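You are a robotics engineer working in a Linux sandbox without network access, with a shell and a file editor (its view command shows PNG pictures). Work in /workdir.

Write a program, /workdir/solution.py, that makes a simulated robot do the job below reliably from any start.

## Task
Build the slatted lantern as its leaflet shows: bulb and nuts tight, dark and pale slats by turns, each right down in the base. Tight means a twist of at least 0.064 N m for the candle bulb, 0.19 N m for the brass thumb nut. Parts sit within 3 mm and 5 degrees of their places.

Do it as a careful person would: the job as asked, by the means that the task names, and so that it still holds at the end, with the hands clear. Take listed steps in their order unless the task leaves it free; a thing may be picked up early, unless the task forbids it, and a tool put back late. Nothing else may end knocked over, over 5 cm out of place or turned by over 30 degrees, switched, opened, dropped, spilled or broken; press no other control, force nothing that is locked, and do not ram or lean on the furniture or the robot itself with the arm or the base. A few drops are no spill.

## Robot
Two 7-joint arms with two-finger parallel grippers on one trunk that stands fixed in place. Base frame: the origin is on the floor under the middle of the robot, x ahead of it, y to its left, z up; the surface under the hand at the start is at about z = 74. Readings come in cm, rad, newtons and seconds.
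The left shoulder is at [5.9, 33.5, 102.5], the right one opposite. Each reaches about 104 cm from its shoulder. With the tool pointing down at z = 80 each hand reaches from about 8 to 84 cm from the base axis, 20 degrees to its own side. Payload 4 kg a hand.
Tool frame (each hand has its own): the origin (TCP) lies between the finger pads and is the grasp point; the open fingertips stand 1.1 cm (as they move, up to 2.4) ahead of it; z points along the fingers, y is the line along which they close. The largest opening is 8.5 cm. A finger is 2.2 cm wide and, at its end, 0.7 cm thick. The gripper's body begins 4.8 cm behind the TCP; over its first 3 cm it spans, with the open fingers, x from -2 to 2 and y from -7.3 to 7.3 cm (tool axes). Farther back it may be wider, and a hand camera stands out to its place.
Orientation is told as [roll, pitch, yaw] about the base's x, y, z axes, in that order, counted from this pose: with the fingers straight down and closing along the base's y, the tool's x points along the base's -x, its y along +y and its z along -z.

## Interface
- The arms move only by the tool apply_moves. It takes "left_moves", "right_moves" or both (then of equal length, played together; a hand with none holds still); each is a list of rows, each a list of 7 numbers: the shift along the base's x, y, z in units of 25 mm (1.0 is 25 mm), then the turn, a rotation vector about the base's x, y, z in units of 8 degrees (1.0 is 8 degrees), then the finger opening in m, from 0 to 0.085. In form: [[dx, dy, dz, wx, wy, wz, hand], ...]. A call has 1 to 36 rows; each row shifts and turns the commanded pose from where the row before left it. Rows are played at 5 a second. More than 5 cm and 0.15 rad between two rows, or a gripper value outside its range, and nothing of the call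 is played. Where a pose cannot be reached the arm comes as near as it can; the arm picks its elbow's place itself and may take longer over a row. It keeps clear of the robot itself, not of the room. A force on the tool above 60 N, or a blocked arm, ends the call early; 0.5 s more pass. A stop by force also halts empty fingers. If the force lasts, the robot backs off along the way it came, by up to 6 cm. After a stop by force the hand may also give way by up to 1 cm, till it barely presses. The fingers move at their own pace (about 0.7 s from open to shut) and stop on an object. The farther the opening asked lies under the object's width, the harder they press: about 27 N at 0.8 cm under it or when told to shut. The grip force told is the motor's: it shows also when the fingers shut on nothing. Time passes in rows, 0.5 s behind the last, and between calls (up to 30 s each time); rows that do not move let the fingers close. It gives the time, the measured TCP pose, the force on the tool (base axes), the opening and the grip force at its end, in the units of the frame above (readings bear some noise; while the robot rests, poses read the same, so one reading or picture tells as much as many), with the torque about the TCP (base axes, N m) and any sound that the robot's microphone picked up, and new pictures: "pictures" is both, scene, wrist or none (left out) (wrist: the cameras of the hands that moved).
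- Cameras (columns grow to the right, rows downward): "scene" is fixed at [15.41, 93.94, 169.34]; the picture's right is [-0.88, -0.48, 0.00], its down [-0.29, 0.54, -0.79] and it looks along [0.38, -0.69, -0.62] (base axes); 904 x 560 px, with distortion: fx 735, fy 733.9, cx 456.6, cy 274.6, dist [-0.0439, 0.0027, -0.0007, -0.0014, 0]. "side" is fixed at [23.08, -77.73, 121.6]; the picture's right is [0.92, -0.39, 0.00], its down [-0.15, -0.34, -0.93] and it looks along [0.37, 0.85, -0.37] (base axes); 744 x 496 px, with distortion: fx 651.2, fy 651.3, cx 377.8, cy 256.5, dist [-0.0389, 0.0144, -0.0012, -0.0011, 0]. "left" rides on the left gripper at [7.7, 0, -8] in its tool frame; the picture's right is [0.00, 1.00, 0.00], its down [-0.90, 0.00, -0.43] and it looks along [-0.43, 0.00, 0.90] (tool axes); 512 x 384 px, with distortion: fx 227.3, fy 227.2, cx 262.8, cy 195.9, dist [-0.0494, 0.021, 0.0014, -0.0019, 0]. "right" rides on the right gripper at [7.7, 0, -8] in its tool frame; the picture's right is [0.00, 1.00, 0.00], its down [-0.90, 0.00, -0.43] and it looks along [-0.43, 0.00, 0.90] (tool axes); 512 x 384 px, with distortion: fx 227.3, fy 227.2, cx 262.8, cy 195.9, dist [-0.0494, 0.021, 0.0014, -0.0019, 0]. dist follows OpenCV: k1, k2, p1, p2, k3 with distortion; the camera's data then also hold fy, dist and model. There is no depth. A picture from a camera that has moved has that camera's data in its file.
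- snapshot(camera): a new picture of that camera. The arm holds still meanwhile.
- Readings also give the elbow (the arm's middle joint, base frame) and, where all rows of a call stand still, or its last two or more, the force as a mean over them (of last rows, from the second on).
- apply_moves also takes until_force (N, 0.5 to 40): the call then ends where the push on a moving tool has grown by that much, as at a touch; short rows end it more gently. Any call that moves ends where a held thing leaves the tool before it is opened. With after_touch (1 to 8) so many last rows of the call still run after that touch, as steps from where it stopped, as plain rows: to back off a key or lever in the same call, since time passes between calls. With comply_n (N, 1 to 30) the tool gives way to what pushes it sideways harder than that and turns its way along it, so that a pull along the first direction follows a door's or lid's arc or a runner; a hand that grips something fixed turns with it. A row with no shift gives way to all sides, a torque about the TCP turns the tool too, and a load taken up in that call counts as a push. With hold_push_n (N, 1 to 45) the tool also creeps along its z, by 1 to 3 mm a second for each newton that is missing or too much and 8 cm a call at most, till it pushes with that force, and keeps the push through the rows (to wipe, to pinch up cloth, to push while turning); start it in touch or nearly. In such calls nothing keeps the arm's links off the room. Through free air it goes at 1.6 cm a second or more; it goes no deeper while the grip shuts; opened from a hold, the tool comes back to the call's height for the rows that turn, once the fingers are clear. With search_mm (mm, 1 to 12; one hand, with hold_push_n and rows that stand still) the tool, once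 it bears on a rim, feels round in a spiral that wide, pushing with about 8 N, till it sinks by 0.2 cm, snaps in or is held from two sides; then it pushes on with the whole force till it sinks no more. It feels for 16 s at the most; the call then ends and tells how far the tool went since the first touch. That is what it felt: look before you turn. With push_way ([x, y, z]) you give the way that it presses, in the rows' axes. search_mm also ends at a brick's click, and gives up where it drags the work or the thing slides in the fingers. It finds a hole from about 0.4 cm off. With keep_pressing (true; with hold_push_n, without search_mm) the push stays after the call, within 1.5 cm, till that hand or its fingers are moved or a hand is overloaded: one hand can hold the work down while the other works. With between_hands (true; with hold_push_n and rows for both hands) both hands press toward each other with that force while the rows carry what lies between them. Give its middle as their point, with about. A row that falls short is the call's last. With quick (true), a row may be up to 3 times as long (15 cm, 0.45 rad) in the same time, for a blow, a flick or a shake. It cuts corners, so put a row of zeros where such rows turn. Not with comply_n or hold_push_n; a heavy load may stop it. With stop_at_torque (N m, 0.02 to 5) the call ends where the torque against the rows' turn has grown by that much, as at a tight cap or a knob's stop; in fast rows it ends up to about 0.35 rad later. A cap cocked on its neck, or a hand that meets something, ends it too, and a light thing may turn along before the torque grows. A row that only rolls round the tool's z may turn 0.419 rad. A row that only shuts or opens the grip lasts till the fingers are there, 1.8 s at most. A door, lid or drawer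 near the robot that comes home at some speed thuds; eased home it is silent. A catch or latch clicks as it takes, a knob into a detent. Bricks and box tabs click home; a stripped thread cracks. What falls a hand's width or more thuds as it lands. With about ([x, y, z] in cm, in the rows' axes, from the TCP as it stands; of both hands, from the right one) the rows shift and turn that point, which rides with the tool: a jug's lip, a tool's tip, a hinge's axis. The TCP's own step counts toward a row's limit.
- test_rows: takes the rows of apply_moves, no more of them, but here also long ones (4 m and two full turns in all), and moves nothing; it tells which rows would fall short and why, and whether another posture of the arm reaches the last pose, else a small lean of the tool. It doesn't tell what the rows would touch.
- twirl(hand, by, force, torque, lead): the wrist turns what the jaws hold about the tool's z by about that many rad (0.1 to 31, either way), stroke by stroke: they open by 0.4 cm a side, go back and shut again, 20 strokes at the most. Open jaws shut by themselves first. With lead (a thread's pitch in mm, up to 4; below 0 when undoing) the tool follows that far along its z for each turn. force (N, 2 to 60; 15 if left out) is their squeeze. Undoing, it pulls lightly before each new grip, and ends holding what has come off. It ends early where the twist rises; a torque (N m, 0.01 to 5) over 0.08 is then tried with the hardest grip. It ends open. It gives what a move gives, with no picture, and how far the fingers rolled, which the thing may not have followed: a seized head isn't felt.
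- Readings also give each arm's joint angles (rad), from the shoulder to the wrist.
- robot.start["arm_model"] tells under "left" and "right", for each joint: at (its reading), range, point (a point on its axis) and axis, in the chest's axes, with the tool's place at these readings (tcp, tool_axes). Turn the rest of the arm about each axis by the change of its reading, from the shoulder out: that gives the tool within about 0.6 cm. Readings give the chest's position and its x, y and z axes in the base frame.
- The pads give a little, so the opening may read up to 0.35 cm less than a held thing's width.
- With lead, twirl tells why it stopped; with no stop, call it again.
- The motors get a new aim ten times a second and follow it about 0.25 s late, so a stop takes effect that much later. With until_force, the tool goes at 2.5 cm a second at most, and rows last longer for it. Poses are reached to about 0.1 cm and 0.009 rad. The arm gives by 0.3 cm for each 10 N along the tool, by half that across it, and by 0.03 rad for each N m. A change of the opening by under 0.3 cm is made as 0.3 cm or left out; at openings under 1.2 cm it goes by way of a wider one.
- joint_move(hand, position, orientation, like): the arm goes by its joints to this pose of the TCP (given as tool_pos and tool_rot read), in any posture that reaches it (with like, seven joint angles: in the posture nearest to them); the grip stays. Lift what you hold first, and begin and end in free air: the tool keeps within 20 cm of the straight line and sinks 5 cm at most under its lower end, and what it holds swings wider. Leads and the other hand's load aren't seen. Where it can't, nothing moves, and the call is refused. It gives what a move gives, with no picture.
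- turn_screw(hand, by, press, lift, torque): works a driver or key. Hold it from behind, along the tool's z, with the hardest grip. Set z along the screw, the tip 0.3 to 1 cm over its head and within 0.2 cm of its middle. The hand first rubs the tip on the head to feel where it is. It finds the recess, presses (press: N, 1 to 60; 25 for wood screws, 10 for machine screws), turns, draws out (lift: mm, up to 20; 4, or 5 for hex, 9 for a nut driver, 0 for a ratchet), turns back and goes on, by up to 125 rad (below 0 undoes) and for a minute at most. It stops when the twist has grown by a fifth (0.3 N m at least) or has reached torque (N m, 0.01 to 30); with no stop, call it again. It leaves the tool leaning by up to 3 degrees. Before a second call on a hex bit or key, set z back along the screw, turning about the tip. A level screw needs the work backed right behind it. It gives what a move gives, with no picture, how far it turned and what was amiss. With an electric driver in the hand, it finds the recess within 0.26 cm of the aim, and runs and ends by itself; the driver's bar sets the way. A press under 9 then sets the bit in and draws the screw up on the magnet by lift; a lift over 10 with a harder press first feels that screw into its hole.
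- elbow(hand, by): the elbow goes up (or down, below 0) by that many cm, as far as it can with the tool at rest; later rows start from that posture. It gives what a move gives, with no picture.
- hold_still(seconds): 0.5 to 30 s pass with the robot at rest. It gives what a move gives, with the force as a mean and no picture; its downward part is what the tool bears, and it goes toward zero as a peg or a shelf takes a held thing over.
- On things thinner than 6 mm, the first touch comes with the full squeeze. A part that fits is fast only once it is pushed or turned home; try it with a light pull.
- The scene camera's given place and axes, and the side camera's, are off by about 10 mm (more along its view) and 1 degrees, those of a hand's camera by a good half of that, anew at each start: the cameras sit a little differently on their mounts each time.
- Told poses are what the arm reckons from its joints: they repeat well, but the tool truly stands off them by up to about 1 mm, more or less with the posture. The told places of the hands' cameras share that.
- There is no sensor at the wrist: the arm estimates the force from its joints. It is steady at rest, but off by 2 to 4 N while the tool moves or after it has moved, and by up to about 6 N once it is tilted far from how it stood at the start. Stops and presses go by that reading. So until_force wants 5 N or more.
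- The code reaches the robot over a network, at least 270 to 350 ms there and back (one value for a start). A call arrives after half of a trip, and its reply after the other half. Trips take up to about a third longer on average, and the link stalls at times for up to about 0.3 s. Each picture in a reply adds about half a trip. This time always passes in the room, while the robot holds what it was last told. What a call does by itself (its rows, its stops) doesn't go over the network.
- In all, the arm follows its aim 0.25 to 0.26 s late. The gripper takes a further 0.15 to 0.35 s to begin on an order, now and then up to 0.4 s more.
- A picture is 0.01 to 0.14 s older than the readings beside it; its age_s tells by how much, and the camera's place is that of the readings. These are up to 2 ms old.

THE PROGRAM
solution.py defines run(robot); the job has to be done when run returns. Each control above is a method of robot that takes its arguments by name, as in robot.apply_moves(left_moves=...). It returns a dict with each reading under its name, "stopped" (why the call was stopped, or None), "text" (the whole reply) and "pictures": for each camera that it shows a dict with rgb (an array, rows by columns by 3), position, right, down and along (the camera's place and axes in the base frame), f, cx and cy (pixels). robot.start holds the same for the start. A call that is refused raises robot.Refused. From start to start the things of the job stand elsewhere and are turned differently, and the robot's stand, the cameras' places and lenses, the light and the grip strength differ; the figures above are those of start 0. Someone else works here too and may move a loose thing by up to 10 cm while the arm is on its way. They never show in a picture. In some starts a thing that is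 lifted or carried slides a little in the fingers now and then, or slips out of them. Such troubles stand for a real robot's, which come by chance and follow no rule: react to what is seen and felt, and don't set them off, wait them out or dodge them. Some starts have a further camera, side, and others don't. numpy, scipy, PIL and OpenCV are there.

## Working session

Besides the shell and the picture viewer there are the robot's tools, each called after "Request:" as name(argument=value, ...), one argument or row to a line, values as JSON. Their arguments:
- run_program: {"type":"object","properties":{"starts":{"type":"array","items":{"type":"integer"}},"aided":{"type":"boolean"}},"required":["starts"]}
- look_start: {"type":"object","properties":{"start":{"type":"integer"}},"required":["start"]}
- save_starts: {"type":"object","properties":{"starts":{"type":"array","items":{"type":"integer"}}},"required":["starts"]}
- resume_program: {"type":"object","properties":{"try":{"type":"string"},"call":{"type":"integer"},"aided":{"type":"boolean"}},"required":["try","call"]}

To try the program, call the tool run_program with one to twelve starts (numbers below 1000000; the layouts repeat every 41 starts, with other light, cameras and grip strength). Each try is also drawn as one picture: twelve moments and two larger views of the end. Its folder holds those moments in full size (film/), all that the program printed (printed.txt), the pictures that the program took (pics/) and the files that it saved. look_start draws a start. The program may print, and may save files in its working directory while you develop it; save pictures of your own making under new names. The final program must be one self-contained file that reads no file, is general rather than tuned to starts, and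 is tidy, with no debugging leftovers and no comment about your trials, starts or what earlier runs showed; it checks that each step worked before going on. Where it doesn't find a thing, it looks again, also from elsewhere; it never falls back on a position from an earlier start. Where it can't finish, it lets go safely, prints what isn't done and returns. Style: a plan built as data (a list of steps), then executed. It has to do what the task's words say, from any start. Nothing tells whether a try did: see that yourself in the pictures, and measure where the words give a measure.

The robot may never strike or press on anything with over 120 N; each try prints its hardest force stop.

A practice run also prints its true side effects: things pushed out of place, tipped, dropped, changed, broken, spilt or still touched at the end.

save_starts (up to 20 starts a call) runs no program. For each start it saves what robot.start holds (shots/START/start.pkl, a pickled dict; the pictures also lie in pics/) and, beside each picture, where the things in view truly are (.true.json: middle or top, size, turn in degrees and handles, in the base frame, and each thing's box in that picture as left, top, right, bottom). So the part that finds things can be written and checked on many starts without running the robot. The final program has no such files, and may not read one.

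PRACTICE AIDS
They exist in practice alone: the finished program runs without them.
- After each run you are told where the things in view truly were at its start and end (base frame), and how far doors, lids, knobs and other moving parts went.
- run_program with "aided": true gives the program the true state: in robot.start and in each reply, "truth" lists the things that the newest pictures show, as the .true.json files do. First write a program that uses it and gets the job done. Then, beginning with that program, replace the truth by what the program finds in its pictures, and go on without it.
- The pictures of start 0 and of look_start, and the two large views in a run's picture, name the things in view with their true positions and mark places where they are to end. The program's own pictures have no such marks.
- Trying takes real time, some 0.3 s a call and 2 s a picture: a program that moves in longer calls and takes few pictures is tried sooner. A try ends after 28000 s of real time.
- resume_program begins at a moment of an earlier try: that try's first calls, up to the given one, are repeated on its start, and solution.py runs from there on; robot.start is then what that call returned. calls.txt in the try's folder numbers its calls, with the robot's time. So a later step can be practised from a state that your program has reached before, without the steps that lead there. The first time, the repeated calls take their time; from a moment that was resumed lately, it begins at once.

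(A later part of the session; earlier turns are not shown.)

```bash
cd /workdir/dev; ls -la . src; wc -l src/*; cat src/a_geom.py src/b_arm.py
```

```text
.:
total 172
drwxr-xr-x 4 agent agent 4096 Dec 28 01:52 .
drwxr-xr-x 8 agent agent 4096 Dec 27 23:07 ..
-rw-r--r-- 1 agent agent 1566 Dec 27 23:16 ba.py
drwxr-xr-x 2 agent agent 4096 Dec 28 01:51 cache
-rw-r--r-- 1 agent agent 2012 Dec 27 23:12 cam.py
-rw-r--r-- 1 agent agent  176 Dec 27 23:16 d4_left.npy
-rw-r--r-- 1 agent agent  176 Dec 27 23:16 d4_right.npy
-rw-r--r-- 1 agent agent 1085 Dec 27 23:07 e1.py
-rw-r--r-- 1 agent agent 1276 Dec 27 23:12 e2.py
-rw-r--r-- 1 agent agent 1573 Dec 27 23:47 e3.py
-rw-r--r-- 1 agent agent 1200 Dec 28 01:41 e4.py
-rw-r--r-- 1 agent agent 1218 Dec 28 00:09 e5.py
-rw-r--r-- 1 agent agent  791 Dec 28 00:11 e6.py
-rw-r--r-- 1 agent agent 1342 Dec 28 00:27 e7.py
-rw-r--r-- 1 agent agent  899 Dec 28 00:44 e8.py
-rw-r--r-- 1 agent agent 3181 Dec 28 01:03 e9.py
-rw-r--r-- 1 agent agent 6785 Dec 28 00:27 exp_common.py
-rwxr-xr-x 1 agent agent  260 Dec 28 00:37 lg
-rw-r--r-- 1 agent agent 2122 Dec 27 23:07 lib0.py
-rwxr-xr-x 1 agent agent  116 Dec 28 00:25 mk.sh
-rw-r--r-- 1 agent agent  803 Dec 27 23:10 mont.py
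-rw-r--r-- 1 agent agent 2247 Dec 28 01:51 o1.txt
-rw-r--r-- 1 agent agent 2311 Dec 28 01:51 o2.txt
-rw-r--r-- 1 agent agent 2980 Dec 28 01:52 off.py
drwxr-xr-x 2 agent agent 4096 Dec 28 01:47 src
-rw-r--r-- 1 agent agent  739 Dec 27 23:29 t1.py
-rw-r--r-- 1 agent agent  526 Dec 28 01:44 t10.py
-rw-r--r-- 1 agent agent 1708 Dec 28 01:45 t11.py
-rw-r--r-- 1 agent agent 1028 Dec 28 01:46 t12.py
-rw-r--r-- 1 agent agent 1449 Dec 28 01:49 t13.py
-rw-r--r-- 1 agent agent  666 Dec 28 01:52 t14.py
-rw-r--r-- 1 agent agent  348 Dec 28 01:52 t15.py
-rw-r--r-- 1 agent agent 1346 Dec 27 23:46 t2.py
-rw-r--r-- 1 agent agent 1623 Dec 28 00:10 t3.py
-rw-r--r-- 1 agent agent  869 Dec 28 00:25 t4.py
-rw-r--r-- 1 agent agent 1036 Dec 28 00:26 t5.py
-rw-r--r-- 1 agent agent 2074 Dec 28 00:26 t6.py
-rw-r--r-- 1 agent agent 1107 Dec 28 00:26 t7.py
-rw-r--r-- 1 agent agent  433 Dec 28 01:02 t8.py
-rw-r--r-- 1 agent agent  315 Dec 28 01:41 t9.py
-rw-r--r-- 1 agent agent  815 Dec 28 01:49 truthbench.py
-rw-r--r-- 1 agent agent  904 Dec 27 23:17 vt.py

src:
total 72
drwxr-xr-x 2 agent agent  4096 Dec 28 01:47 .
drwxr-xr-x 4 agent agent  4096 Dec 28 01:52 ..
-rw-r--r-- 1 agent agent  9072 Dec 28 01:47 a_geom.py
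-rw-r--r-- 1 agent agent  9955 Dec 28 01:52 b_arm.py
-rw-r--r-- 1 agent agent  6491 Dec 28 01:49 c_kit.py
-rw-r--r-- 1 agent agent  7011 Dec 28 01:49 d_plan.py
-rw-r--r-- 1 agent agent 14598 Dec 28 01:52 e_view.py
-rw-r--r-- 1 agent agent  6502 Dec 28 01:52 f_find.py
  228 src/a_geom.py
  205 src/b_arm.py
  139 src/c_kit.py
  152 src/d_plan.py
  251 src/e_view.py
  122 src/f_find.py
 1097 total
import math
from dataclasses import dataclass, field
from functools import cached_property, lru_cache
from itertools import combinations, product

import cv2
import numpy as np
from scipy import ndimage
from scipy.optimize import least_squares
from scipy.spatial.transform import Rotation

# ----------------------------------------------------------------------------------------------
# Poses and solids. Lengths are in cm, angles in rad; a pose is a 4 x 4 matrix.
# ----------------------------------------------------------------------------------------------

DEG = math.pi / 180
X, Y, Z = np.eye(3)
DOWN = np.diag([-1.0, 1.0, -1.0])


class Trouble(Exception):
    """A step did not work out."""


def unit(v):
    v = np.asarray(v, float)
    return v / np.maximum(np.linalg.norm(v, axis=-1, keepdims=True), 1e-12)


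def length(v):
    return float(np.linalg.norm(v))


def wrap(angle, period=2 * math.pi):
    return (angle + period / 2) % period - period / 2


def turn(vector):
    return cv2.Rodrigues(np.asarray(vector, float))[0]


def turn_vector(matrix):
    return Rotation.from_matrix(matrix).as_rotvec()


def turn_between(a, b):
    """The smallest turn that takes direction a to direction b."""
    axis = np.cross(a, b)
    if length(axis) < 1e-9:
        return np.eye(3) if np.dot(a, b) > 0 else turn(math.pi * unit(np.cross(a, [0.3, 0.9, 0.1])))
    return turn(unit(axis) * math.atan2(length(axis), np.dot(a, b)))


def angle_between(a, b):
    return math.atan2(length(np.cross(a, b)), np.dot(a, b))


def pose(position=(0, 0, 0), axes=None):
    result = np.eye(4)
    result[:3, 3] = position
    if axes is not None:
        result[:3, :3] = axes
    return result


def inverse(p):
    return pose(-p[:3, :3].T @ p[:3, 3], p[:3, :3].T)


def carry(p, points):
    return np.asarray(points, float) @ p[:3, :3].T + p[:3, 3]


def shifted(p, shift):
    return pose(shift) @ p


def turned(p, vector, about):
    return pose(about, turn(vector)) @ pose(-np.asarray(about)) @ p


def gap_between(a, b):
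    """Distance and angle between two poses."""
    return length(a[:3, 3] - b[:3, 3]), length(turn_vector(a[:3, :3] @ b[:3, :3].T))


def heading(p):
    return math.atan2(p[1, 0], p[0, 0])


def tilt(p):
    return angle_between(p[:3, 2], Z)


def facing(yaw, lean):
    """Tool axes with the fingers leaning from straight down toward yaw; the camera trails."""
    return turn(yaw * Z) @ turn(-lean * Y) @ DOWN


@dataclass
class Solid:
    """A box, a cylinder along z or an ellipsoid, by its middle pose and its half sizes."""
    form: str
    place: np.ndarray
    half: np.ndarray
    bore: float = 0.0

    def at(self, p):
        return Solid(self.form, p @ self.place, self.half, self.bore)

    def distance(self, points):
        local = (points - self.place[:3, 3]) @ self.place[:3, :3]
        if self.form == "egg":
            size = np.linalg.norm(local / self.half, axis=-1)
            return size * (size - 1) / np.maximum(np.linalg.norm(local / self.half ** 2, axis=-1), 1e-9)
        if self.form == "box":
            out = np.abs(local) - self.half
        else:
            out = np.stack([np.hypot(local[..., 0], local[..., 1]) - self.half[0],
                            np.abs(local[..., 2]) - self.half[2]], -1)
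        return np.linalg.norm(np.maximum(out, 0), axis=-1) + np.minimum(out.max(-1), 0)

    def extent(self):
        reach = np.abs(self.place[:3, :3]) @ self.half
        return self.place[:3, 3] - reach, self.place[:3, 3] + reach

    def skin(self, spacing):
        """Points spread over the surface."""
        ticks = [np.linspace(-h, h, max(2, math.ceil(2 * h / spacing) + 1)) for h in self.half]
        if self.form == "box":
            grid = np.stack(np.meshgrid(*ticks), -1).reshape(-1, 3)
            return carry(self.place, grid[(np.abs(grid) >= self.half - 1e-9).any(1)])
        count = max(8, math.ceil(2 * math.pi * self.half[0] / spacing))
        angle, z = np.meshgrid(np.arange(count) * 2 * math.pi / count, ticks[2])
        radius = self.half[0] * (np.sqrt(np.maximum(1 - (z / self.half[2]) ** 2, 0)) if self.form == "egg" else 1)
        return carry(self.place, np.stack([radius * np.cos(angle), radius * np.sin(angle), z], -1).reshape(-1, 3))

    def blocks(self, eye, points, slack=0.08):
        """Which of the sight lines from the eye to the points pass through this solid."""
        half = np.maximum(self.half - slack, 0.02)
        start = (eye - self.place[:3, 3]) @ self.place[:3, :3] / half
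        way = (points - eye) @ self.place[:3, :3] / half
        enter, leave = np.zeros(len(points)), np.ones(len(points))
        round_axes = {"box": 0, "rod": 2, "egg": 3}[self.form]
        if round_axes:
            s, w = start[:round_axes], way[:, :round_axes]
            a, b = np.maximum((w * w).sum(1), 1e-12), w @ s
            root = np.sqrt(np.maximum(b * b - a * (s @ s - 1), 0))
            enter, leave = np.maximum(enter, (-b - root) / a), np.minimum(leave, (-b + root) / a)
        for k in range(round_axes, 3):
            w = np.where(np.abs(way[:, k]) < 1e-9, 1e-9, way[:, k])
            near, far = (-1 - start[k]) / w, (1 - start[k]) / w
            enter, leave = np.maximum(enter, np.minimum(near, far)), np.minimum(leave, np.maximum(near, far))
        blocked = leave > enter
        if self.bore:
            ends = [np.hypot(*(start[:2] + t[:, None] * way[:, :2]).T) * half[0] for t in (enter, leave)]
            blocked &= np.maximum(*ends) > self.bore + slack
        return blocked

    def outline(self, eye, spacing):
        """The edges that face the eye: points, directions, the way into the solid, and whether each is a contour."""
        eye, half, edges = carry(inverse(self.place), eye), self.half, []

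        def ticks(size, least=1):
            count = max(least, round(size / spacing))
            return (np.arange(count)[:, None] + 0.5) / count

        def add(points, along, inward, faces):
            columns = [np.broadcast_to(v, points.shape) for v in (points, along, inward, np.reshape(faces, (-1, 1)))]
            edges.append(np.stack(columns, 1)[columns[3][:, 0] > 0])

        if self.form == "box":
            for k, a, b in product(range(3), (-1, 1), (-1, 1)):
                u, v, w = np.roll(np.eye(3), -k, 0) * [[1], [a], [b]]
                if half[k] > 0.1:
                    add(half * (v + w + (2 * ticks(2 * half[k]) - 1) * u), u, -v - w,
                        sum(eye @ n > half @ np.abs(n) for n in (v, w)))
        else:
            angle = 2 * math.pi * ticks(2 * math.pi * half[0], 10)
            if self.form == "rod":
                out = np.cos(angle) * X + np.sin(angle) * Y
                for s in (-1, 1):
                    add(half * (out + s * Z), np.cross(Z, out), -out - s * Z, (out @ eye > half[0]) + int(s * eye[2] > half[2]))
                    side = math.atan2(eye[1], eye[0]) + s * math.acos(min(half[0] / max(length(eye[:2]), 1e-6), 1))
                    flank = np.array([math.cos(side), math.sin(side), 0])
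                    add(half * (flank + (2 * ticks(2 * half[2]) - 1) * Z), Z, -flank, int(half[2] > 0.1 and length(eye[:2]) > half[0]))
            else:
                angle = 2 * math.pi * ticks(math.pi * (half[0] + half[2]))
                ahead, far = unit(eye / half), length(eye / half)
                side = unit(np.cross(ahead, (0.01, 0.02, 1)))
                out = np.cos(angle) * side + np.sin(angle) * np.cross(ahead, side)
                add(half * (ahead / far + math.sqrt(max(1 - far ** -2, 0)) * out), unit(half * np.cross(ahead, out)), -half * out, 1)
        edges, axes = np.concatenate(edges), self.place[:3, :3].T
        return carry(self.place, edges[:, 0]), edges[:, 1] @ axes, edges[:, 2] @ axes, edges[:, 3, 0] == 1


def box(x, y, z):
    """A box between two bounds along each axis."""
    bounds = np.array([x, y, z], float)
    return Solid("box", pose(bounds.mean(1)), np.abs(bounds[:, 1] - bounds[:, 0]) / 2)


def rod(radius, low, high, x=0.0, y=0.0, form="rod", bore=0.0):
    return Solid(form, pose((x, y, (low + high) / 2)), np.array([radius, radius, (high - low) / 2]), bore)


def bar(a, b, half_x, half_y, form="box"):
    """A box or cylinder that runs from point a to point b."""
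    a, b = np.asarray(a, float), np.asarray(b, float)
    return Solid(form, pose((a + b) / 2, turn_between(Z, unit(b - a))), np.array([half_x, half_y, length(b - a) / 2]))


def clearance(points, margins, solids, cap=1.5):
    """The least room, beyond their margins, between some points and some solids."""
    points = points.reshape(-1, 3)
    margins = np.resize(margins, len(points))
    reach = cap + margins.max()
    low, high = points.min(0) - reach, points.max(0) + reach
    least = cap
    for solid in solids:
        a, b = solid.extent()
        if (a > high).any() or (b < low).any():
            continue
        near = ((points > a - reach) & (points < b + reach)).all(1)
        if near.any():
            least = min(least, (solid.distance(points[near]) - margins[near]).min())
    return least


# ----------------------------------------------------------------------------------------------
# The hand's shape, the arm's reach and its moves
# ----------------------------------------------------------------------------------------------

WIDEST = 8.5
FAR_REACH, NEAR_REACH = 72.6, 27.0          # shoulder to wrist
ROLL_RANGE = (-2.85, 3.3)                   # the last joint; the elbow swings out for the upper end
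CAMERA_MOUNT = pose((7.7, 0, -8.05), turn(-0.445 * Y) @ turn(math.pi / 2 * Z))


def fingertip(opening):
    """How far the fingertips stand ahead of the TCP."""
    return 1.1 + 0.93 * (math.sqrt(5.715 ** 2 - (opening / 2 - 0.49) ** 2) - 4.3)


@lru_cache(None)
def hand_solids(opening):
    """The hand in its tool frame, as pairs of a solid and the room to keep round it."""
    tip, half = fingertip(opening), opening / 2
    knuckle = 5.2 + 0.16 * opening, -6.3 - 0.27 * opening
    solids = []
    for s in (-1, 1):
        joint = (0, s * (half + 1.9), tip - 4.5)
        solids += [(box((-1.1, 1.1), (s * half, s * (half + 0.75)), (tip - 3.8, tip)), 0.08),
                   (box((-0.75, 0.75), (s * (half + 0.7), s * (half + 1.3)), (tip - 4.2, tip - 1.6)), 0.15),
                   (box((-1.9, 1.9), (s * (half + 0.1), s * (half + 1.6)), (tip - 5.3, tip - 3.9)), 0.25),
                   (box((-1.4, 1.4), (s * (half + 1.6), s * (half + 2.9)), (tip - 5.6, tip - 3.9)), 0.25),
                   (bar(joint, (0, s * knuckle[0], knuckle[1] - 0.6), 1.4, 0.7), 0.3),
                   (bar((0, s * (half + 0.8), tip - 4.8), (0, s * 1.3, -7.6), 1.9, 0.6), 0.3)]
    solids += [(box((-2, 2), (-4.2, 4.2), (-10, -6.5)), 0.4),
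               (box((-2, 2), (-2, 2), (-6.5, -4.8)), 0.3),
               (rod(3.9, -22, -9.7), 0.4),
               (rod(4.7, -35, -22), 0.8),
               (box((-5.8, -2), (-1.7, 1.7), (-11.8, -8)), 0.4),
               (box((3.5, 7.4), (-4.6, 4.6), (-16.3, -13.4)), 0.5),
               (bar((3.6, 0, -12.1), (7.2, 0, -10.2), 0.6, 0.6), 0.5),
               (bar((7.65, 0, -8.3), (8.75, 0, -10.9), 1.3, 1.4), 0.6)]
    return solids


@lru_cache(None)
def hand_skin(opening):
    """Points on the hand, and the room that each is to keep."""
    skins = [(solid.skin(0.75 if room < 0.2 else 1.0 if room < 0.7 else 1.8), room)
             for solid, room in hand_solids(opening)]
    return np.vstack([s for s, _ in skins]), np.concatenate([np.full(len(s), room) for s, room in skins])


def swing_and_yaw(axes):
    """Splits tool axes into a yaw about the vertical and the level turn that follows it."""
    swing = turn_between(-Z, axes[:, 2])
    return turn_vector(swing), heading(swing.T @ axes @ DOWN)


def line(a, b, step=2.0, turn_step=0.1):
    """Poses on the straight way from a to b, without a."""
    distance, angle = gap_between(a, b)
    count = max(1, math.ceil(max(distance / step, angle / turn_step)))
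    vector = turn_vector(b[:3, :3] @ a[:3, :3].T)
    return [pose(a[:3, 3] + t * (b[:3, 3] - a[:3, 3]), turn(t * vector) @ a[:3, :3])
            for t in np.arange(1, count + 1) / count]


class Arm:
    """One arm: what it can reach, what it was last told, and its moves."""

    def __init__(self, robot, side):
        self.robot, self.side = robot, side
        self.sign = 1 if side == "left" else -1
        model = robot.start["arm_model"][side]
        points = np.array(model["point"]) + robot.start["chest position"]
        tcp = np.array(model["tcp"]) + robot.start["chest position"]
        self.shoulder = points[1]
        self.links = length(points[3] - points[1]), length(points[5] - points[3]), length(tcp - points[5])
        self.read(robot.start)
        self.aim = self.tool.copy()
        self.grip = WIDEST
        self.held = None
        self.lens_error = np.eye(4)
        self.flange = np.eye(3)
        self.flange = self.joint_axes(self.joints).T @ self.mirror(self.tool[:3, :3])

    def read(self, reply):
        def value(name):
            return np.array(reply[f"{self.side}_{name}"], float)
        self.reply = reply
        self.tool = pose(value("tool_pos"), Rotation.from_euler("xyz", value("tool_rot")).as_matrix() @ DOWN)
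        self.force, self.torque = value("contact_force"), value("torque")
        self.opening, self.squeeze = float(value("opening")), float(value("finger_force"))
        self.joints, self.elbow = value("joint angles"), value("elbow")

    # Reach

    def mirror(self, axes):
        flip = np.diag([1.0, self.sign, 1.0])
        return flip @ axes @ flip

    @staticmethod
    def joint_axes(joints):
        axes = np.eye(3)
        for angle, axis in zip(joints, (-Z, Y, Z, Y, Z, Y, Z)):
            axes = axes @ turn(angle * axis)
        return axes

    def wrist(self, tool):
        return tool[:3, 3] - self.links[2] * tool[:3, 2]

    def stretch(self, tool):
        return length(self.wrist(tool) - self.shoulder)

    def elbow_for(self, tool, swivel=0.5):
        """Where the elbow is when it is swung outward from its highest place by the swivel."""
        upper, fore, _ = self.links
        span = min(max(self.stretch(tool), 12.0), upper + fore - 0.01)
        along = unit(self.wrist(tool) - self.shoulder)
        out = unit(np.cross(Z, along))
        foot = (upper ** 2 - fore ** 2 + span ** 2) / (2 * span)
        away = math.cos(swivel) * np.cross(along, out) + math.sin(swivel) * self.sign * out
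        return self.shoulder + foot * along + math.sqrt(upper ** 2 - foot ** 2) * away

    def wrist_joints(self, tool):
        """The bend of the wrist and the roll of the last joint in the usual posture."""
        flip = np.array([1.0, self.sign, 1.0])
        fore = unit(self.wrist(tool) - self.elbow_for(tool)) * flip
        local = (self.mirror(tool[:3, :3]) @ self.flange.T).T @ fore
        roll = math.atan2(local[1], -local[0])
        return math.acos(np.clip(local[2], -1, 1)), (roll - ROLL_RANGE[1]) % (2 * math.pi) + ROLL_RANGE[1] - 2 * math.pi

    def strain(self, tool):
        """0 for an easy pose, rising to 1 at the limit of what the arm can do."""
        stretch = self.stretch(tool)
        bend, roll = self.wrist_joints(tool)
        return max(0.0, (stretch - FAR_REACH) / 4 + 1, (NEAR_REACH - stretch) / 6 + 1, (bend - 1.65) / 0.3,
                   (0.7 - bend) / 0.4, (roll - ROLL_RANGE[1]) / 0.5 + 1, (ROLL_RANGE[0] - roll) / 0.3 + 1)

    def within_reach(self, tool):
        """The pose, leaned toward the shoulder about its TCP as far as the reach demands."""
        inward = self.shoulder - tool[:3, 3]
        for _ in range(60):
            if self.stretch(tool) <= FAR_REACH and self.wrist_joints(tool)[0] < 1.92:
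                break
            tool = turned(tool, DEG * unit(np.cross(-tool[:3, 2], inward)), tool[:3, 3])
        return tool

    def sweep(self, a, b):
        """Poses from a to b that roll the hand the way round that its last joint allows."""
        (swing_a, yaw_a), (swing_b, yaw_b) = swing_and_yaw(a[:3, :3]), swing_and_yaw(b[:3, :3])
        first = self.wrist_joints(a)[1]
        if a is self.aim:
            first = self.joints[6] + wrap(first - self.joints[6])
        for extra in (0, 2 * math.pi, -2 * math.pi):
            yaw = wrap(yaw_b - yaw_a) + extra
            count = max(1, math.ceil(max(length(b[:3, 3] - a[:3, 3]) / 4, (abs(yaw) + length(swing_b - swing_a)) / 0.14)))
            path = [self.within_reach(pose(a[:3, 3] + t * (b[:3, 3] - a[:3, 3]),
                                           turn(swing_a + t * (swing_b - swing_a)) @ facing(yaw_a + t * yaw, 0)))
                    for t in np.arange(1, count + 1) / count]
            rolls = [first] + [self.wrist_joints(p)[1] for p in path]
            steady = np.unwrap(rolls)
            if abs(steady[-1] - rolls[-1]) < 1 and steady.max() < max(first, ROLL_RANGE[1]) + 0.15:
                return path
        return None

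    def solids(self, tool=None):
        """The hand and the forearm where they stand."""
        elbow = self.elbow if tool is None else self.elbow_for(tool)
        tool = self.tool if tool is None else tool
        hand = [solid.at(tool) for solid, _ in hand_solids(round(self.opening, 1))]
        return hand + [bar(self.wrist(tool), elbow, 5, 5, "rod")]

    # Moves

    def rows(self, path):
        rows, last = [], self.aim
        for goal in path:
            for p in line(last, goal, 4.8, 0.145):
                rows.append([*((p[:3, 3] - last[:3, 3]) / 2.5), *(turn_vector(p[:3, :3] @ last[:3, :3].T) / (8 * DEG)),
                             self.grip / 100])
                last = p
        return [[float(v) for v in row] for row in rows]

    def follow(self, path, rest=0, **options):
        """Plays a path; tells why it ended early, or None."""
        rows = self.rows(path) + [[0.0] * 6 + [self.grip / 100]] * rest
        size = math.ceil(len(rows) / math.ceil(len(rows) / 36))
        for first in range(0, len(rows), size):
            self.read(self.robot.apply_moves(**{f"{self.side}_moves": rows[first:first + size]}, **options))
            if self.reply["stopped"]:
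                break
        goal = path[-1] if path else self.aim
        distance, angle = gap_between(self.tool, goal)
        missed = "fell short" if distance > 0.4 or angle > 0.03 else None
        self.aim = self.tool.copy() if self.reply["stopped"] or missed else goal.copy()
        return self.reply["stopped"] or missed

    def nudge(self, goal, step=2.0, **options):
        """A straight move by which the measured pose is to get to the goal; the arm's aims lie 1 mm and 0.5 deg apart."""
        swing = turn_vector(goal[:3, :3] @ self.tool[:3, :3].T)
        axes = turn(swing * (np.abs(swing) > 0.33 * DEG)) @ self.aim[:3, :3]
        return self.follow(line(self.aim, pose(self.aim[:3, 3] + np.round(goal[:3, 3] - self.tool[:3, 3], 1), axes), step), **options)

        self.grip = min(max(opening, 0.0), WIDEST)
        self.follow([], rest=1)
```

```bash
cd /workdir/dev; cat src/c_kit.py src/d_plan.py
```

```text
# ----------------------------------------------------------------------------------------------
# The kit. A part's frame has its origin in the middle of its foot and z along its axis; the
# lantern's frame has its origin in the middle of the base's top face.
# ----------------------------------------------------------------------------------------------

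PITCH = 5.8                                 # rods and slots stand this far from the middle
BASE_HEIGHT, SOCKET_TOP, ROD_TIP = 2.4, 3.0, 14.8
FRAME_FOOT, FRAME_TOP = 13.0, 14.0
MAT_THICKNESS = 1.0
QUARTERS = [turn(k * math.pi / 2 * Z) for k in range(4)]
CORNERS = [(q @ (PITCH, PITCH, 0))[:2] for q in QUARTERS]


# Colours against the mat's: the range of log lightness, of log red over blue and of log green over both.
MAT = ((-0.7, 0.3), (-0.12, 0.06), (-0.03, 0.03))
WOOD = ((-0.45, 0.45), (0.24, 0.46), (-0.022, 0.024))
BRASS = ((-0.9, 0.6), (0.25, 1.2), (0.06, 0.4))
BLACK = ((-1.4, -0.45), (-0.02, 0.17), (-0.07, 0.03))
WHITE = ((-0.7, 0.45), (0.08, 0.23), (-0.03, 0.012))
CREAM = ((-0.2, 0.55), (0.07, 0.34), (0.004, 0.055))
DARK = ((-0.95, -0.22), (0.22, 0.5), (-0.1, -0.015))
PALE = ((-0.6, 0.3), (0.25, 0.48), (0.008, 0.06))


@dataclass(eq=False)
class Kind:
    name: str
    height: float
    solids: list
    colour: tuple
    holes: list = ()                        # their mouths, which look darker than the face round them
    spins: int = 24                         # turns about its axis that leave it the same
    tilts: tuple = (0,)                     # at which it may come to rest, in degrees
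    raised: float = 0.4                     # how far above the mat it may be kept
    width: float = 0.0                      # between the fingers
    hold: tuple = ()                        # height of the grip, and how far the fingertips pass it
    leans: tuple = (0, 10, 20, 30, 45, -10, -20, -30, -45)

    @lru_cache(None)
    def skin(self):
        return np.vstack([solid.skin(0.8) for solid in self.solids])

    @lru_cache(None)
    def core(self):
        """Points that show its colour from all sides."""
        points = []
        for solid in self.solids:
            inner = np.maximum(solid.half - (0.7 if solid.form == "box" else solid.half[0]), 0)
            if solid.bore:
                points += [carry(solid.place, turn(k * math.pi / 4 * Z) @ X * (solid.bore - 0.5)) for k in range(8)]
            elif solid.half.prod() > 0.25 * max(other.half.prod() for other in self.solids):
                ticks = [np.linspace(-h, h, math.ceil(h / 1.3) + 1) for h in inner]
                points += list(carry(solid.place, list(product(*ticks))))
        return np.array(points)


def mouths(radius, *heights):
    return [rod(radius, z, z) for z in heights]


def slot_mouth(x, y, z):
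    return box((x - 0.38, x + 0.38), (y - 1.33, y + 1.33), (z, z))


def slot_mouths(z):
    return [slot_mouth(PITCH, y, z).at(pose(axes=q)) for q in QUARTERS for y in (-1.9, 1.9)]


SLAT_SHAPE = dict(height=17.7, solids=[box((-1.2, 1.2), (-0.25, 0.25), (0, 15.5)), box((-1.6, 1.6), (-0.25, 0.25), (15.5, 17.7))],
                  spins=2, tilts=(0, 90), width=0.5, hold=(17.1, 1.1), leans=(15, 25, 35, 45, 55, 62, 70))
COLLAR = Kind("brass collar", 1.4, [rod(2.83, 0, 1.38, bore=2.62)], BRASS, mouths(1.35, 0.22), tilts=(0, 20, 180),
              width=5.7, hold=(0.9, 0.75))
BULB = Kind("candle bulb", 8.6, [rod(0.68, 0, 2.6), rod(1.75, 2.0, 8.6, form="egg")], CREAM, tilts=(0, 45, 78, 98),
            width=3.5, hold=(5.3, 1.1))
SHADE = Kind("opal shade", 11.0, [rod(2.5, 0, 11)], WHITE, mouths(2.27, 0, 11), tilts=(0, 90), width=5.0, hold=(9.8, 1.2))
SLEEVE = Kind("corner sleeve", 13.0, [rod(0.79, 0, 13)], BLACK, mouths(0.38, 0, 13), tilts=(0, 90), width=1.6, hold=(11.8, 1.2),
              leans=(0, 10, 20, 30, 40, 50))
FRAME = Kind("top frame", 1.0, [box((4, 7.5), (-7.5, 4), (0, 1)).at(pose(axes=q)) for q in QUARTERS], WOOD,
             slot_mouths(1) + [rod(0.38, 1, 1, x, y) for x, y in CORNERS], spins=4, raised=1.5, width=3.5, hold=(0.5, 1.0),
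             leans=(0, 10, 20, 30, -10, -20, -30))
NUT = Kind("thumb nut", 1.6, [rod(0.58, 0, 0.46), rod(1.2, 0.46, 1.6)], BRASS, mouths(0.3, 0, 1.6), tilts=(0, 38, 90, 140, 180),
           width=2.4, hold=(1.05, 0.7))
DARK_SLAT = Kind("dark slat", colour=DARK, **SLAT_SHAPE)
PALE_SLAT = Kind("pale slat", colour=PALE, **SLAT_SHAPE)
SLATS = (DARK_SLAT, PALE_SLAT)
BASE = Kind("base", 0.0, [box((-7.5, 7.5), (-7.5, 7.5), (-BASE_HEIGHT, 0)), rod(1.2, 0, SOCKET_TOP)]
            + [rod(0.3, 0, ROD_TIP, x, y) for x, y in CORNERS], WOOD, slot_mouths(0) + mouths(0.73, SOCKET_TOP), spins=4)
RACK = Kind("slat rack", 3.0, [box((-10, 10), (-2.2, 2.2), (0, 3))], WOOD, [slot_mouth(x, 0, 3) for x in (-7.5, -2.5, 2.5, 7.5)], spins=2)
HOLDER = Kind("bulb holder", 1.8, [box((-2, 2), (-2, 2), (0, 1.8))], WOOD, mouths(0.75, 1.8), spins=4)
CLEATS = [box((7.5, 8.7), (-4.2, 4.2), (-BASE_HEIGHT, -1.2)).at(pose(axes=q)) for q in QUARTERS]
BASE_SOLIDS = BASE.solids + CLEATS


@dataclass(eq=False)
class Part:
    kind: Kind
    place: np.ndarray
    fitted: bool = False
    merit: float = 1.0                      # how well the pictures agreed with it

    def solids(self):
        return [solid.at(self.place) for solid in self.kind.solids]

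    def middle(self):
        return carry(self.place, (0, 0, self.kind.height / 2))


@dataclass
class Hold:
    """A part in a hand, with its pose in the tool's frame."""
    part: Part
    offset: np.ndarray


@dataclass
class Bench:
    """All that is known about the things on the table."""
    floor: float = 75.0                     # the mat's top; the table is at about 74
    lantern: np.ndarray = None
    mat: Solid = None
    surroundings: list = field(default_factory=list)
    fixtures: list = field(default_factory=list)
    parts: list = field(default_factory=list)

    def things(self, *without):
        """The solids that stand on the mat."""
        base = [] if self.lantern is None else [solid.at(self.lantern) for solid in BASE_SOLIDS]
        return base + [solid for part in self.fixtures + self.parts if part not in without for solid in part.solids()]

    def solids(self, *without):
        return [self.mat, *self.surroundings, *self.things(*without)]

    def loose(self, *kinds):
        return [part for part in self.parts if part.kind in kinds and not part.fitted]

    def ceiling(self):
        """The height above which the way is free."""
        return self.floor + 20.0

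# ----------------------------------------------------------------------------------------------
# Choosing grips and ways
# ----------------------------------------------------------------------------------------------

def grips(kind, leans=None):
    """The ways to hold a kind of part, as pairs of a lean and the tool's pose in the part's frame."""
    height, depth = kind.hold
    for lean in np.array(leans or kind.leans) * DEG:
        axes = facing(0, lean)
        tip = height * Z + depth * axes[:, 2]
        if kind is not FRAME:
            tip[2] = max(tip[2], 0.17 + 1.1 * abs(math.sin(lean)))
        for side in (-5.75, 5.75) if kind is FRAME else (0,):
            yield lean, pose(tip + side * Y - fingertip(kind.width) * axes[:, 2], axes)


def spins(kind, place):
    """The poses in which a part is the same as at a place; one of them has its y axis level."""
    if kind.spins > 4:
        axis = place[:3, 2]
        side = unit(np.cross(Z, axis)) if tilt(place) > 3 * DEG else unit(np.cross(axis, X))
        place = pose(place[:3, 3], np.column_stack([np.cross(side, axis), side, axis]))
    return [place @ pose(axes=turn(2 * math.pi * k / kind.spins * Z)) for k in range(kind.spins)]


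def room_along(path, opening, solids, held=None, cap=1.5):
    """The least room that the hand, and what it holds, has along a path."""
    points, margins = hand_skin(round(opening, 1))
    if held is not None:
        load = carry(held.offset, held.part.kind.skin())
        points, margins = np.vstack([points, load]), np.concatenate([margins, np.full(len(load), 0.1)])
    least = cap
    for first in range(0, len(path), 4):
        least = min(least, clearance(np.array([carry(p, points) for p in path[first:first + 4]]), margins, solids, cap))
        if least < -0.5:
            break
    return least


def rise_needed(tool, ceiling, held=None):
    lowest = carry(tool, hand_skin(WIDEST / 2)[0])[:, 2].min()
    if held is not None:
        lowest = min(lowest, carry(tool @ held.offset, held.part.kind.skin())[:, 2].min())
    return max(ceiling - lowest, 0.0)


def column(arm, foot, straight, rise, step=2.0):
    """Poses from a pose upward: upright as far as straight, then leaning as the reach demands."""
    heights = np.unique(np.concatenate([np.linspace(0, straight, math.ceil(straight / step) + 1),
                                        np.linspace(straight, max(rise, straight), math.ceil(abs(rise - straight) / step) + 1)]))
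    return [shifted(foot, h * Z) if h <= straight else arm.within_reach(shifted(foot, h * Z)) for h in heights]


def room_cost(room):
    return math.inf if room < 0 else 0.6 * (1.5 - room) ** 2


def column_cost(arm, bench, foot, straight, opening, held, bound=math.inf):
    """What it costs to come down onto a pose and to leave it again; infinite where it cannot be done."""
    strain = max(arm.strain(foot), arm.strain(shifted(foot, straight * Z)))
    cost = 1.5 * strain ** 2
    if strain > 1 or cost >= bound:
        return math.inf
    solids = bench.solids(held.part)
    flat = [s for s in solids if s.extent()[1][2] < carry(foot @ held.offset, held.part.kind.skin())[:, 2].min() + 0.4]
    tall = [s for s in solids if not any(s is f for f in flat)]
    if room_along([foot], opening, solids, cap=0.1) < 0:
        return math.inf
    path = column(arm, foot, straight, rise_needed(foot, bench.ceiling(), held))
    cost += 0.3 * max(arm.strain(p) for p in path[::3]) ** 2 + gap_between(path[0], path[-1])[1]
    free = [p for p in path if p[2, 3] - foot[2, 3] > straight]
    return cost + room_cost(min(room_along(path, opening, tall), room_along(free, opening, tall, held)))


@dataclass
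class Transfer:
    """How a part gets from where it lies to a place."""
    arm: Arm
    held: Hold
    pick: np.ndarray
    put: np.ndarray
    cost: float


def pick_opening(kind):
    return min(kind.width + 1.8, WIDEST)


def draw_out(kind):
    """How far a part is lifted straight up from where it was kept."""
    return 3.4 if kind in SLATS else 2.0


def best_transfer(arms, bench, parts, places, straight, leans=None, extra_cost=None):
    """The cheapest way to take one of the parts to one of the places, or None."""
    best = None
    kind = parts[0].kind
    for arm, (lean, grip) in product(arms, list(grips(kind, leans))):
        bound = best.cost if best else math.inf
        base = 0.5 * abs(lean) + (0.6 if lean < 0 else 0)
        cheapest = []
        for poses, lift, opening in (([(parts[0], s) for place in places for s in spins(kind, place)], straight, kind.width + 0.9),
                                     ([(part, s) for part in parts for s in spins(kind, part.place)], draw_out(kind), pick_opening(kind))):
            choice = None
            for part, place in sorted(poses, key=lambda item: arm.strain(item[1] @ grip)):
                tool = place @ grip
                limit = min(bound - base, choice[0] if choice else math.inf)
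                more = 0.1 * abs(arm.wrist_joints(tool)[1] - 2.0) + (extra_cost(arm, tool, bool(cheapest)) if extra_cost else 0)
                cost = more + column_cost(arm, bench, tool, lift, opening, Hold(part, inverse(grip)), limit - more)
                if cost < limit:
                    choice = cost, part, tool
            if choice is None:
                break
            base += choice[0]
            cheapest.append(choice)
        else:
            (_, _, put), (_, part, pick) = cheapest
            best = Transfer(arm, Hold(part, inverse(grip)), pick, put, base)
    return best


def route(arm, goal, solids, ceiling):
    """A free path from where the arm stands to a pose, or None."""
    start, best = arm.aim, (0.0, None)

    def raised(p, extra):
        return arm.within_reach(shifted(p, (rise_needed(p, ceiling + extra, arm.held)) * Z))

    def drawn_in(p):
        inward = (arm.shoulder + (42, 0, 0) - p[:3, 3]) * (1, 0.5, 0)
        return arm.within_reach(shifted(p, inward))

    high = raised(start, 3), raised(goal, 3)
    for stops in ([], [raised(start, 0), raised(goal, 0)], high, [high[0], drawn_in(high[0]), drawn_in(high[1]), high[1]],
                  [raised(start, 9), raised(goal, 9)], [drawn_in(start), drawn_in(high[0]), drawn_in(high[1]), high[1]]):
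        stops = [start, *stops, goal]
        legs = [arm.sweep(a, b) for a, b in zip(stops, stops[1:]) if max(gap_between(a, b)) > 1e-4]
        if any(leg is None for leg in legs):
            continue
        path = [p for leg in legs for p in leg] or [goal]
        if min(arm.stretch(p) for p in path) < NEAR_REACH - 1:
            continue
        dense = [p for a, b in zip([start] + path, path) for p in line(a, b, 1.6, 0.1)]
        ends = min(room_along([p], max(arm.grip, arm.opening), solids, arm.held) for p in (start, goal))
        room = room_along(dense, max(arm.grip, arm.opening), solids, arm.held)
        if room >= min(1.2, ends) - 0.05:
            return path
        if room > best[0]:
            best = room, path
    return best[1]
```

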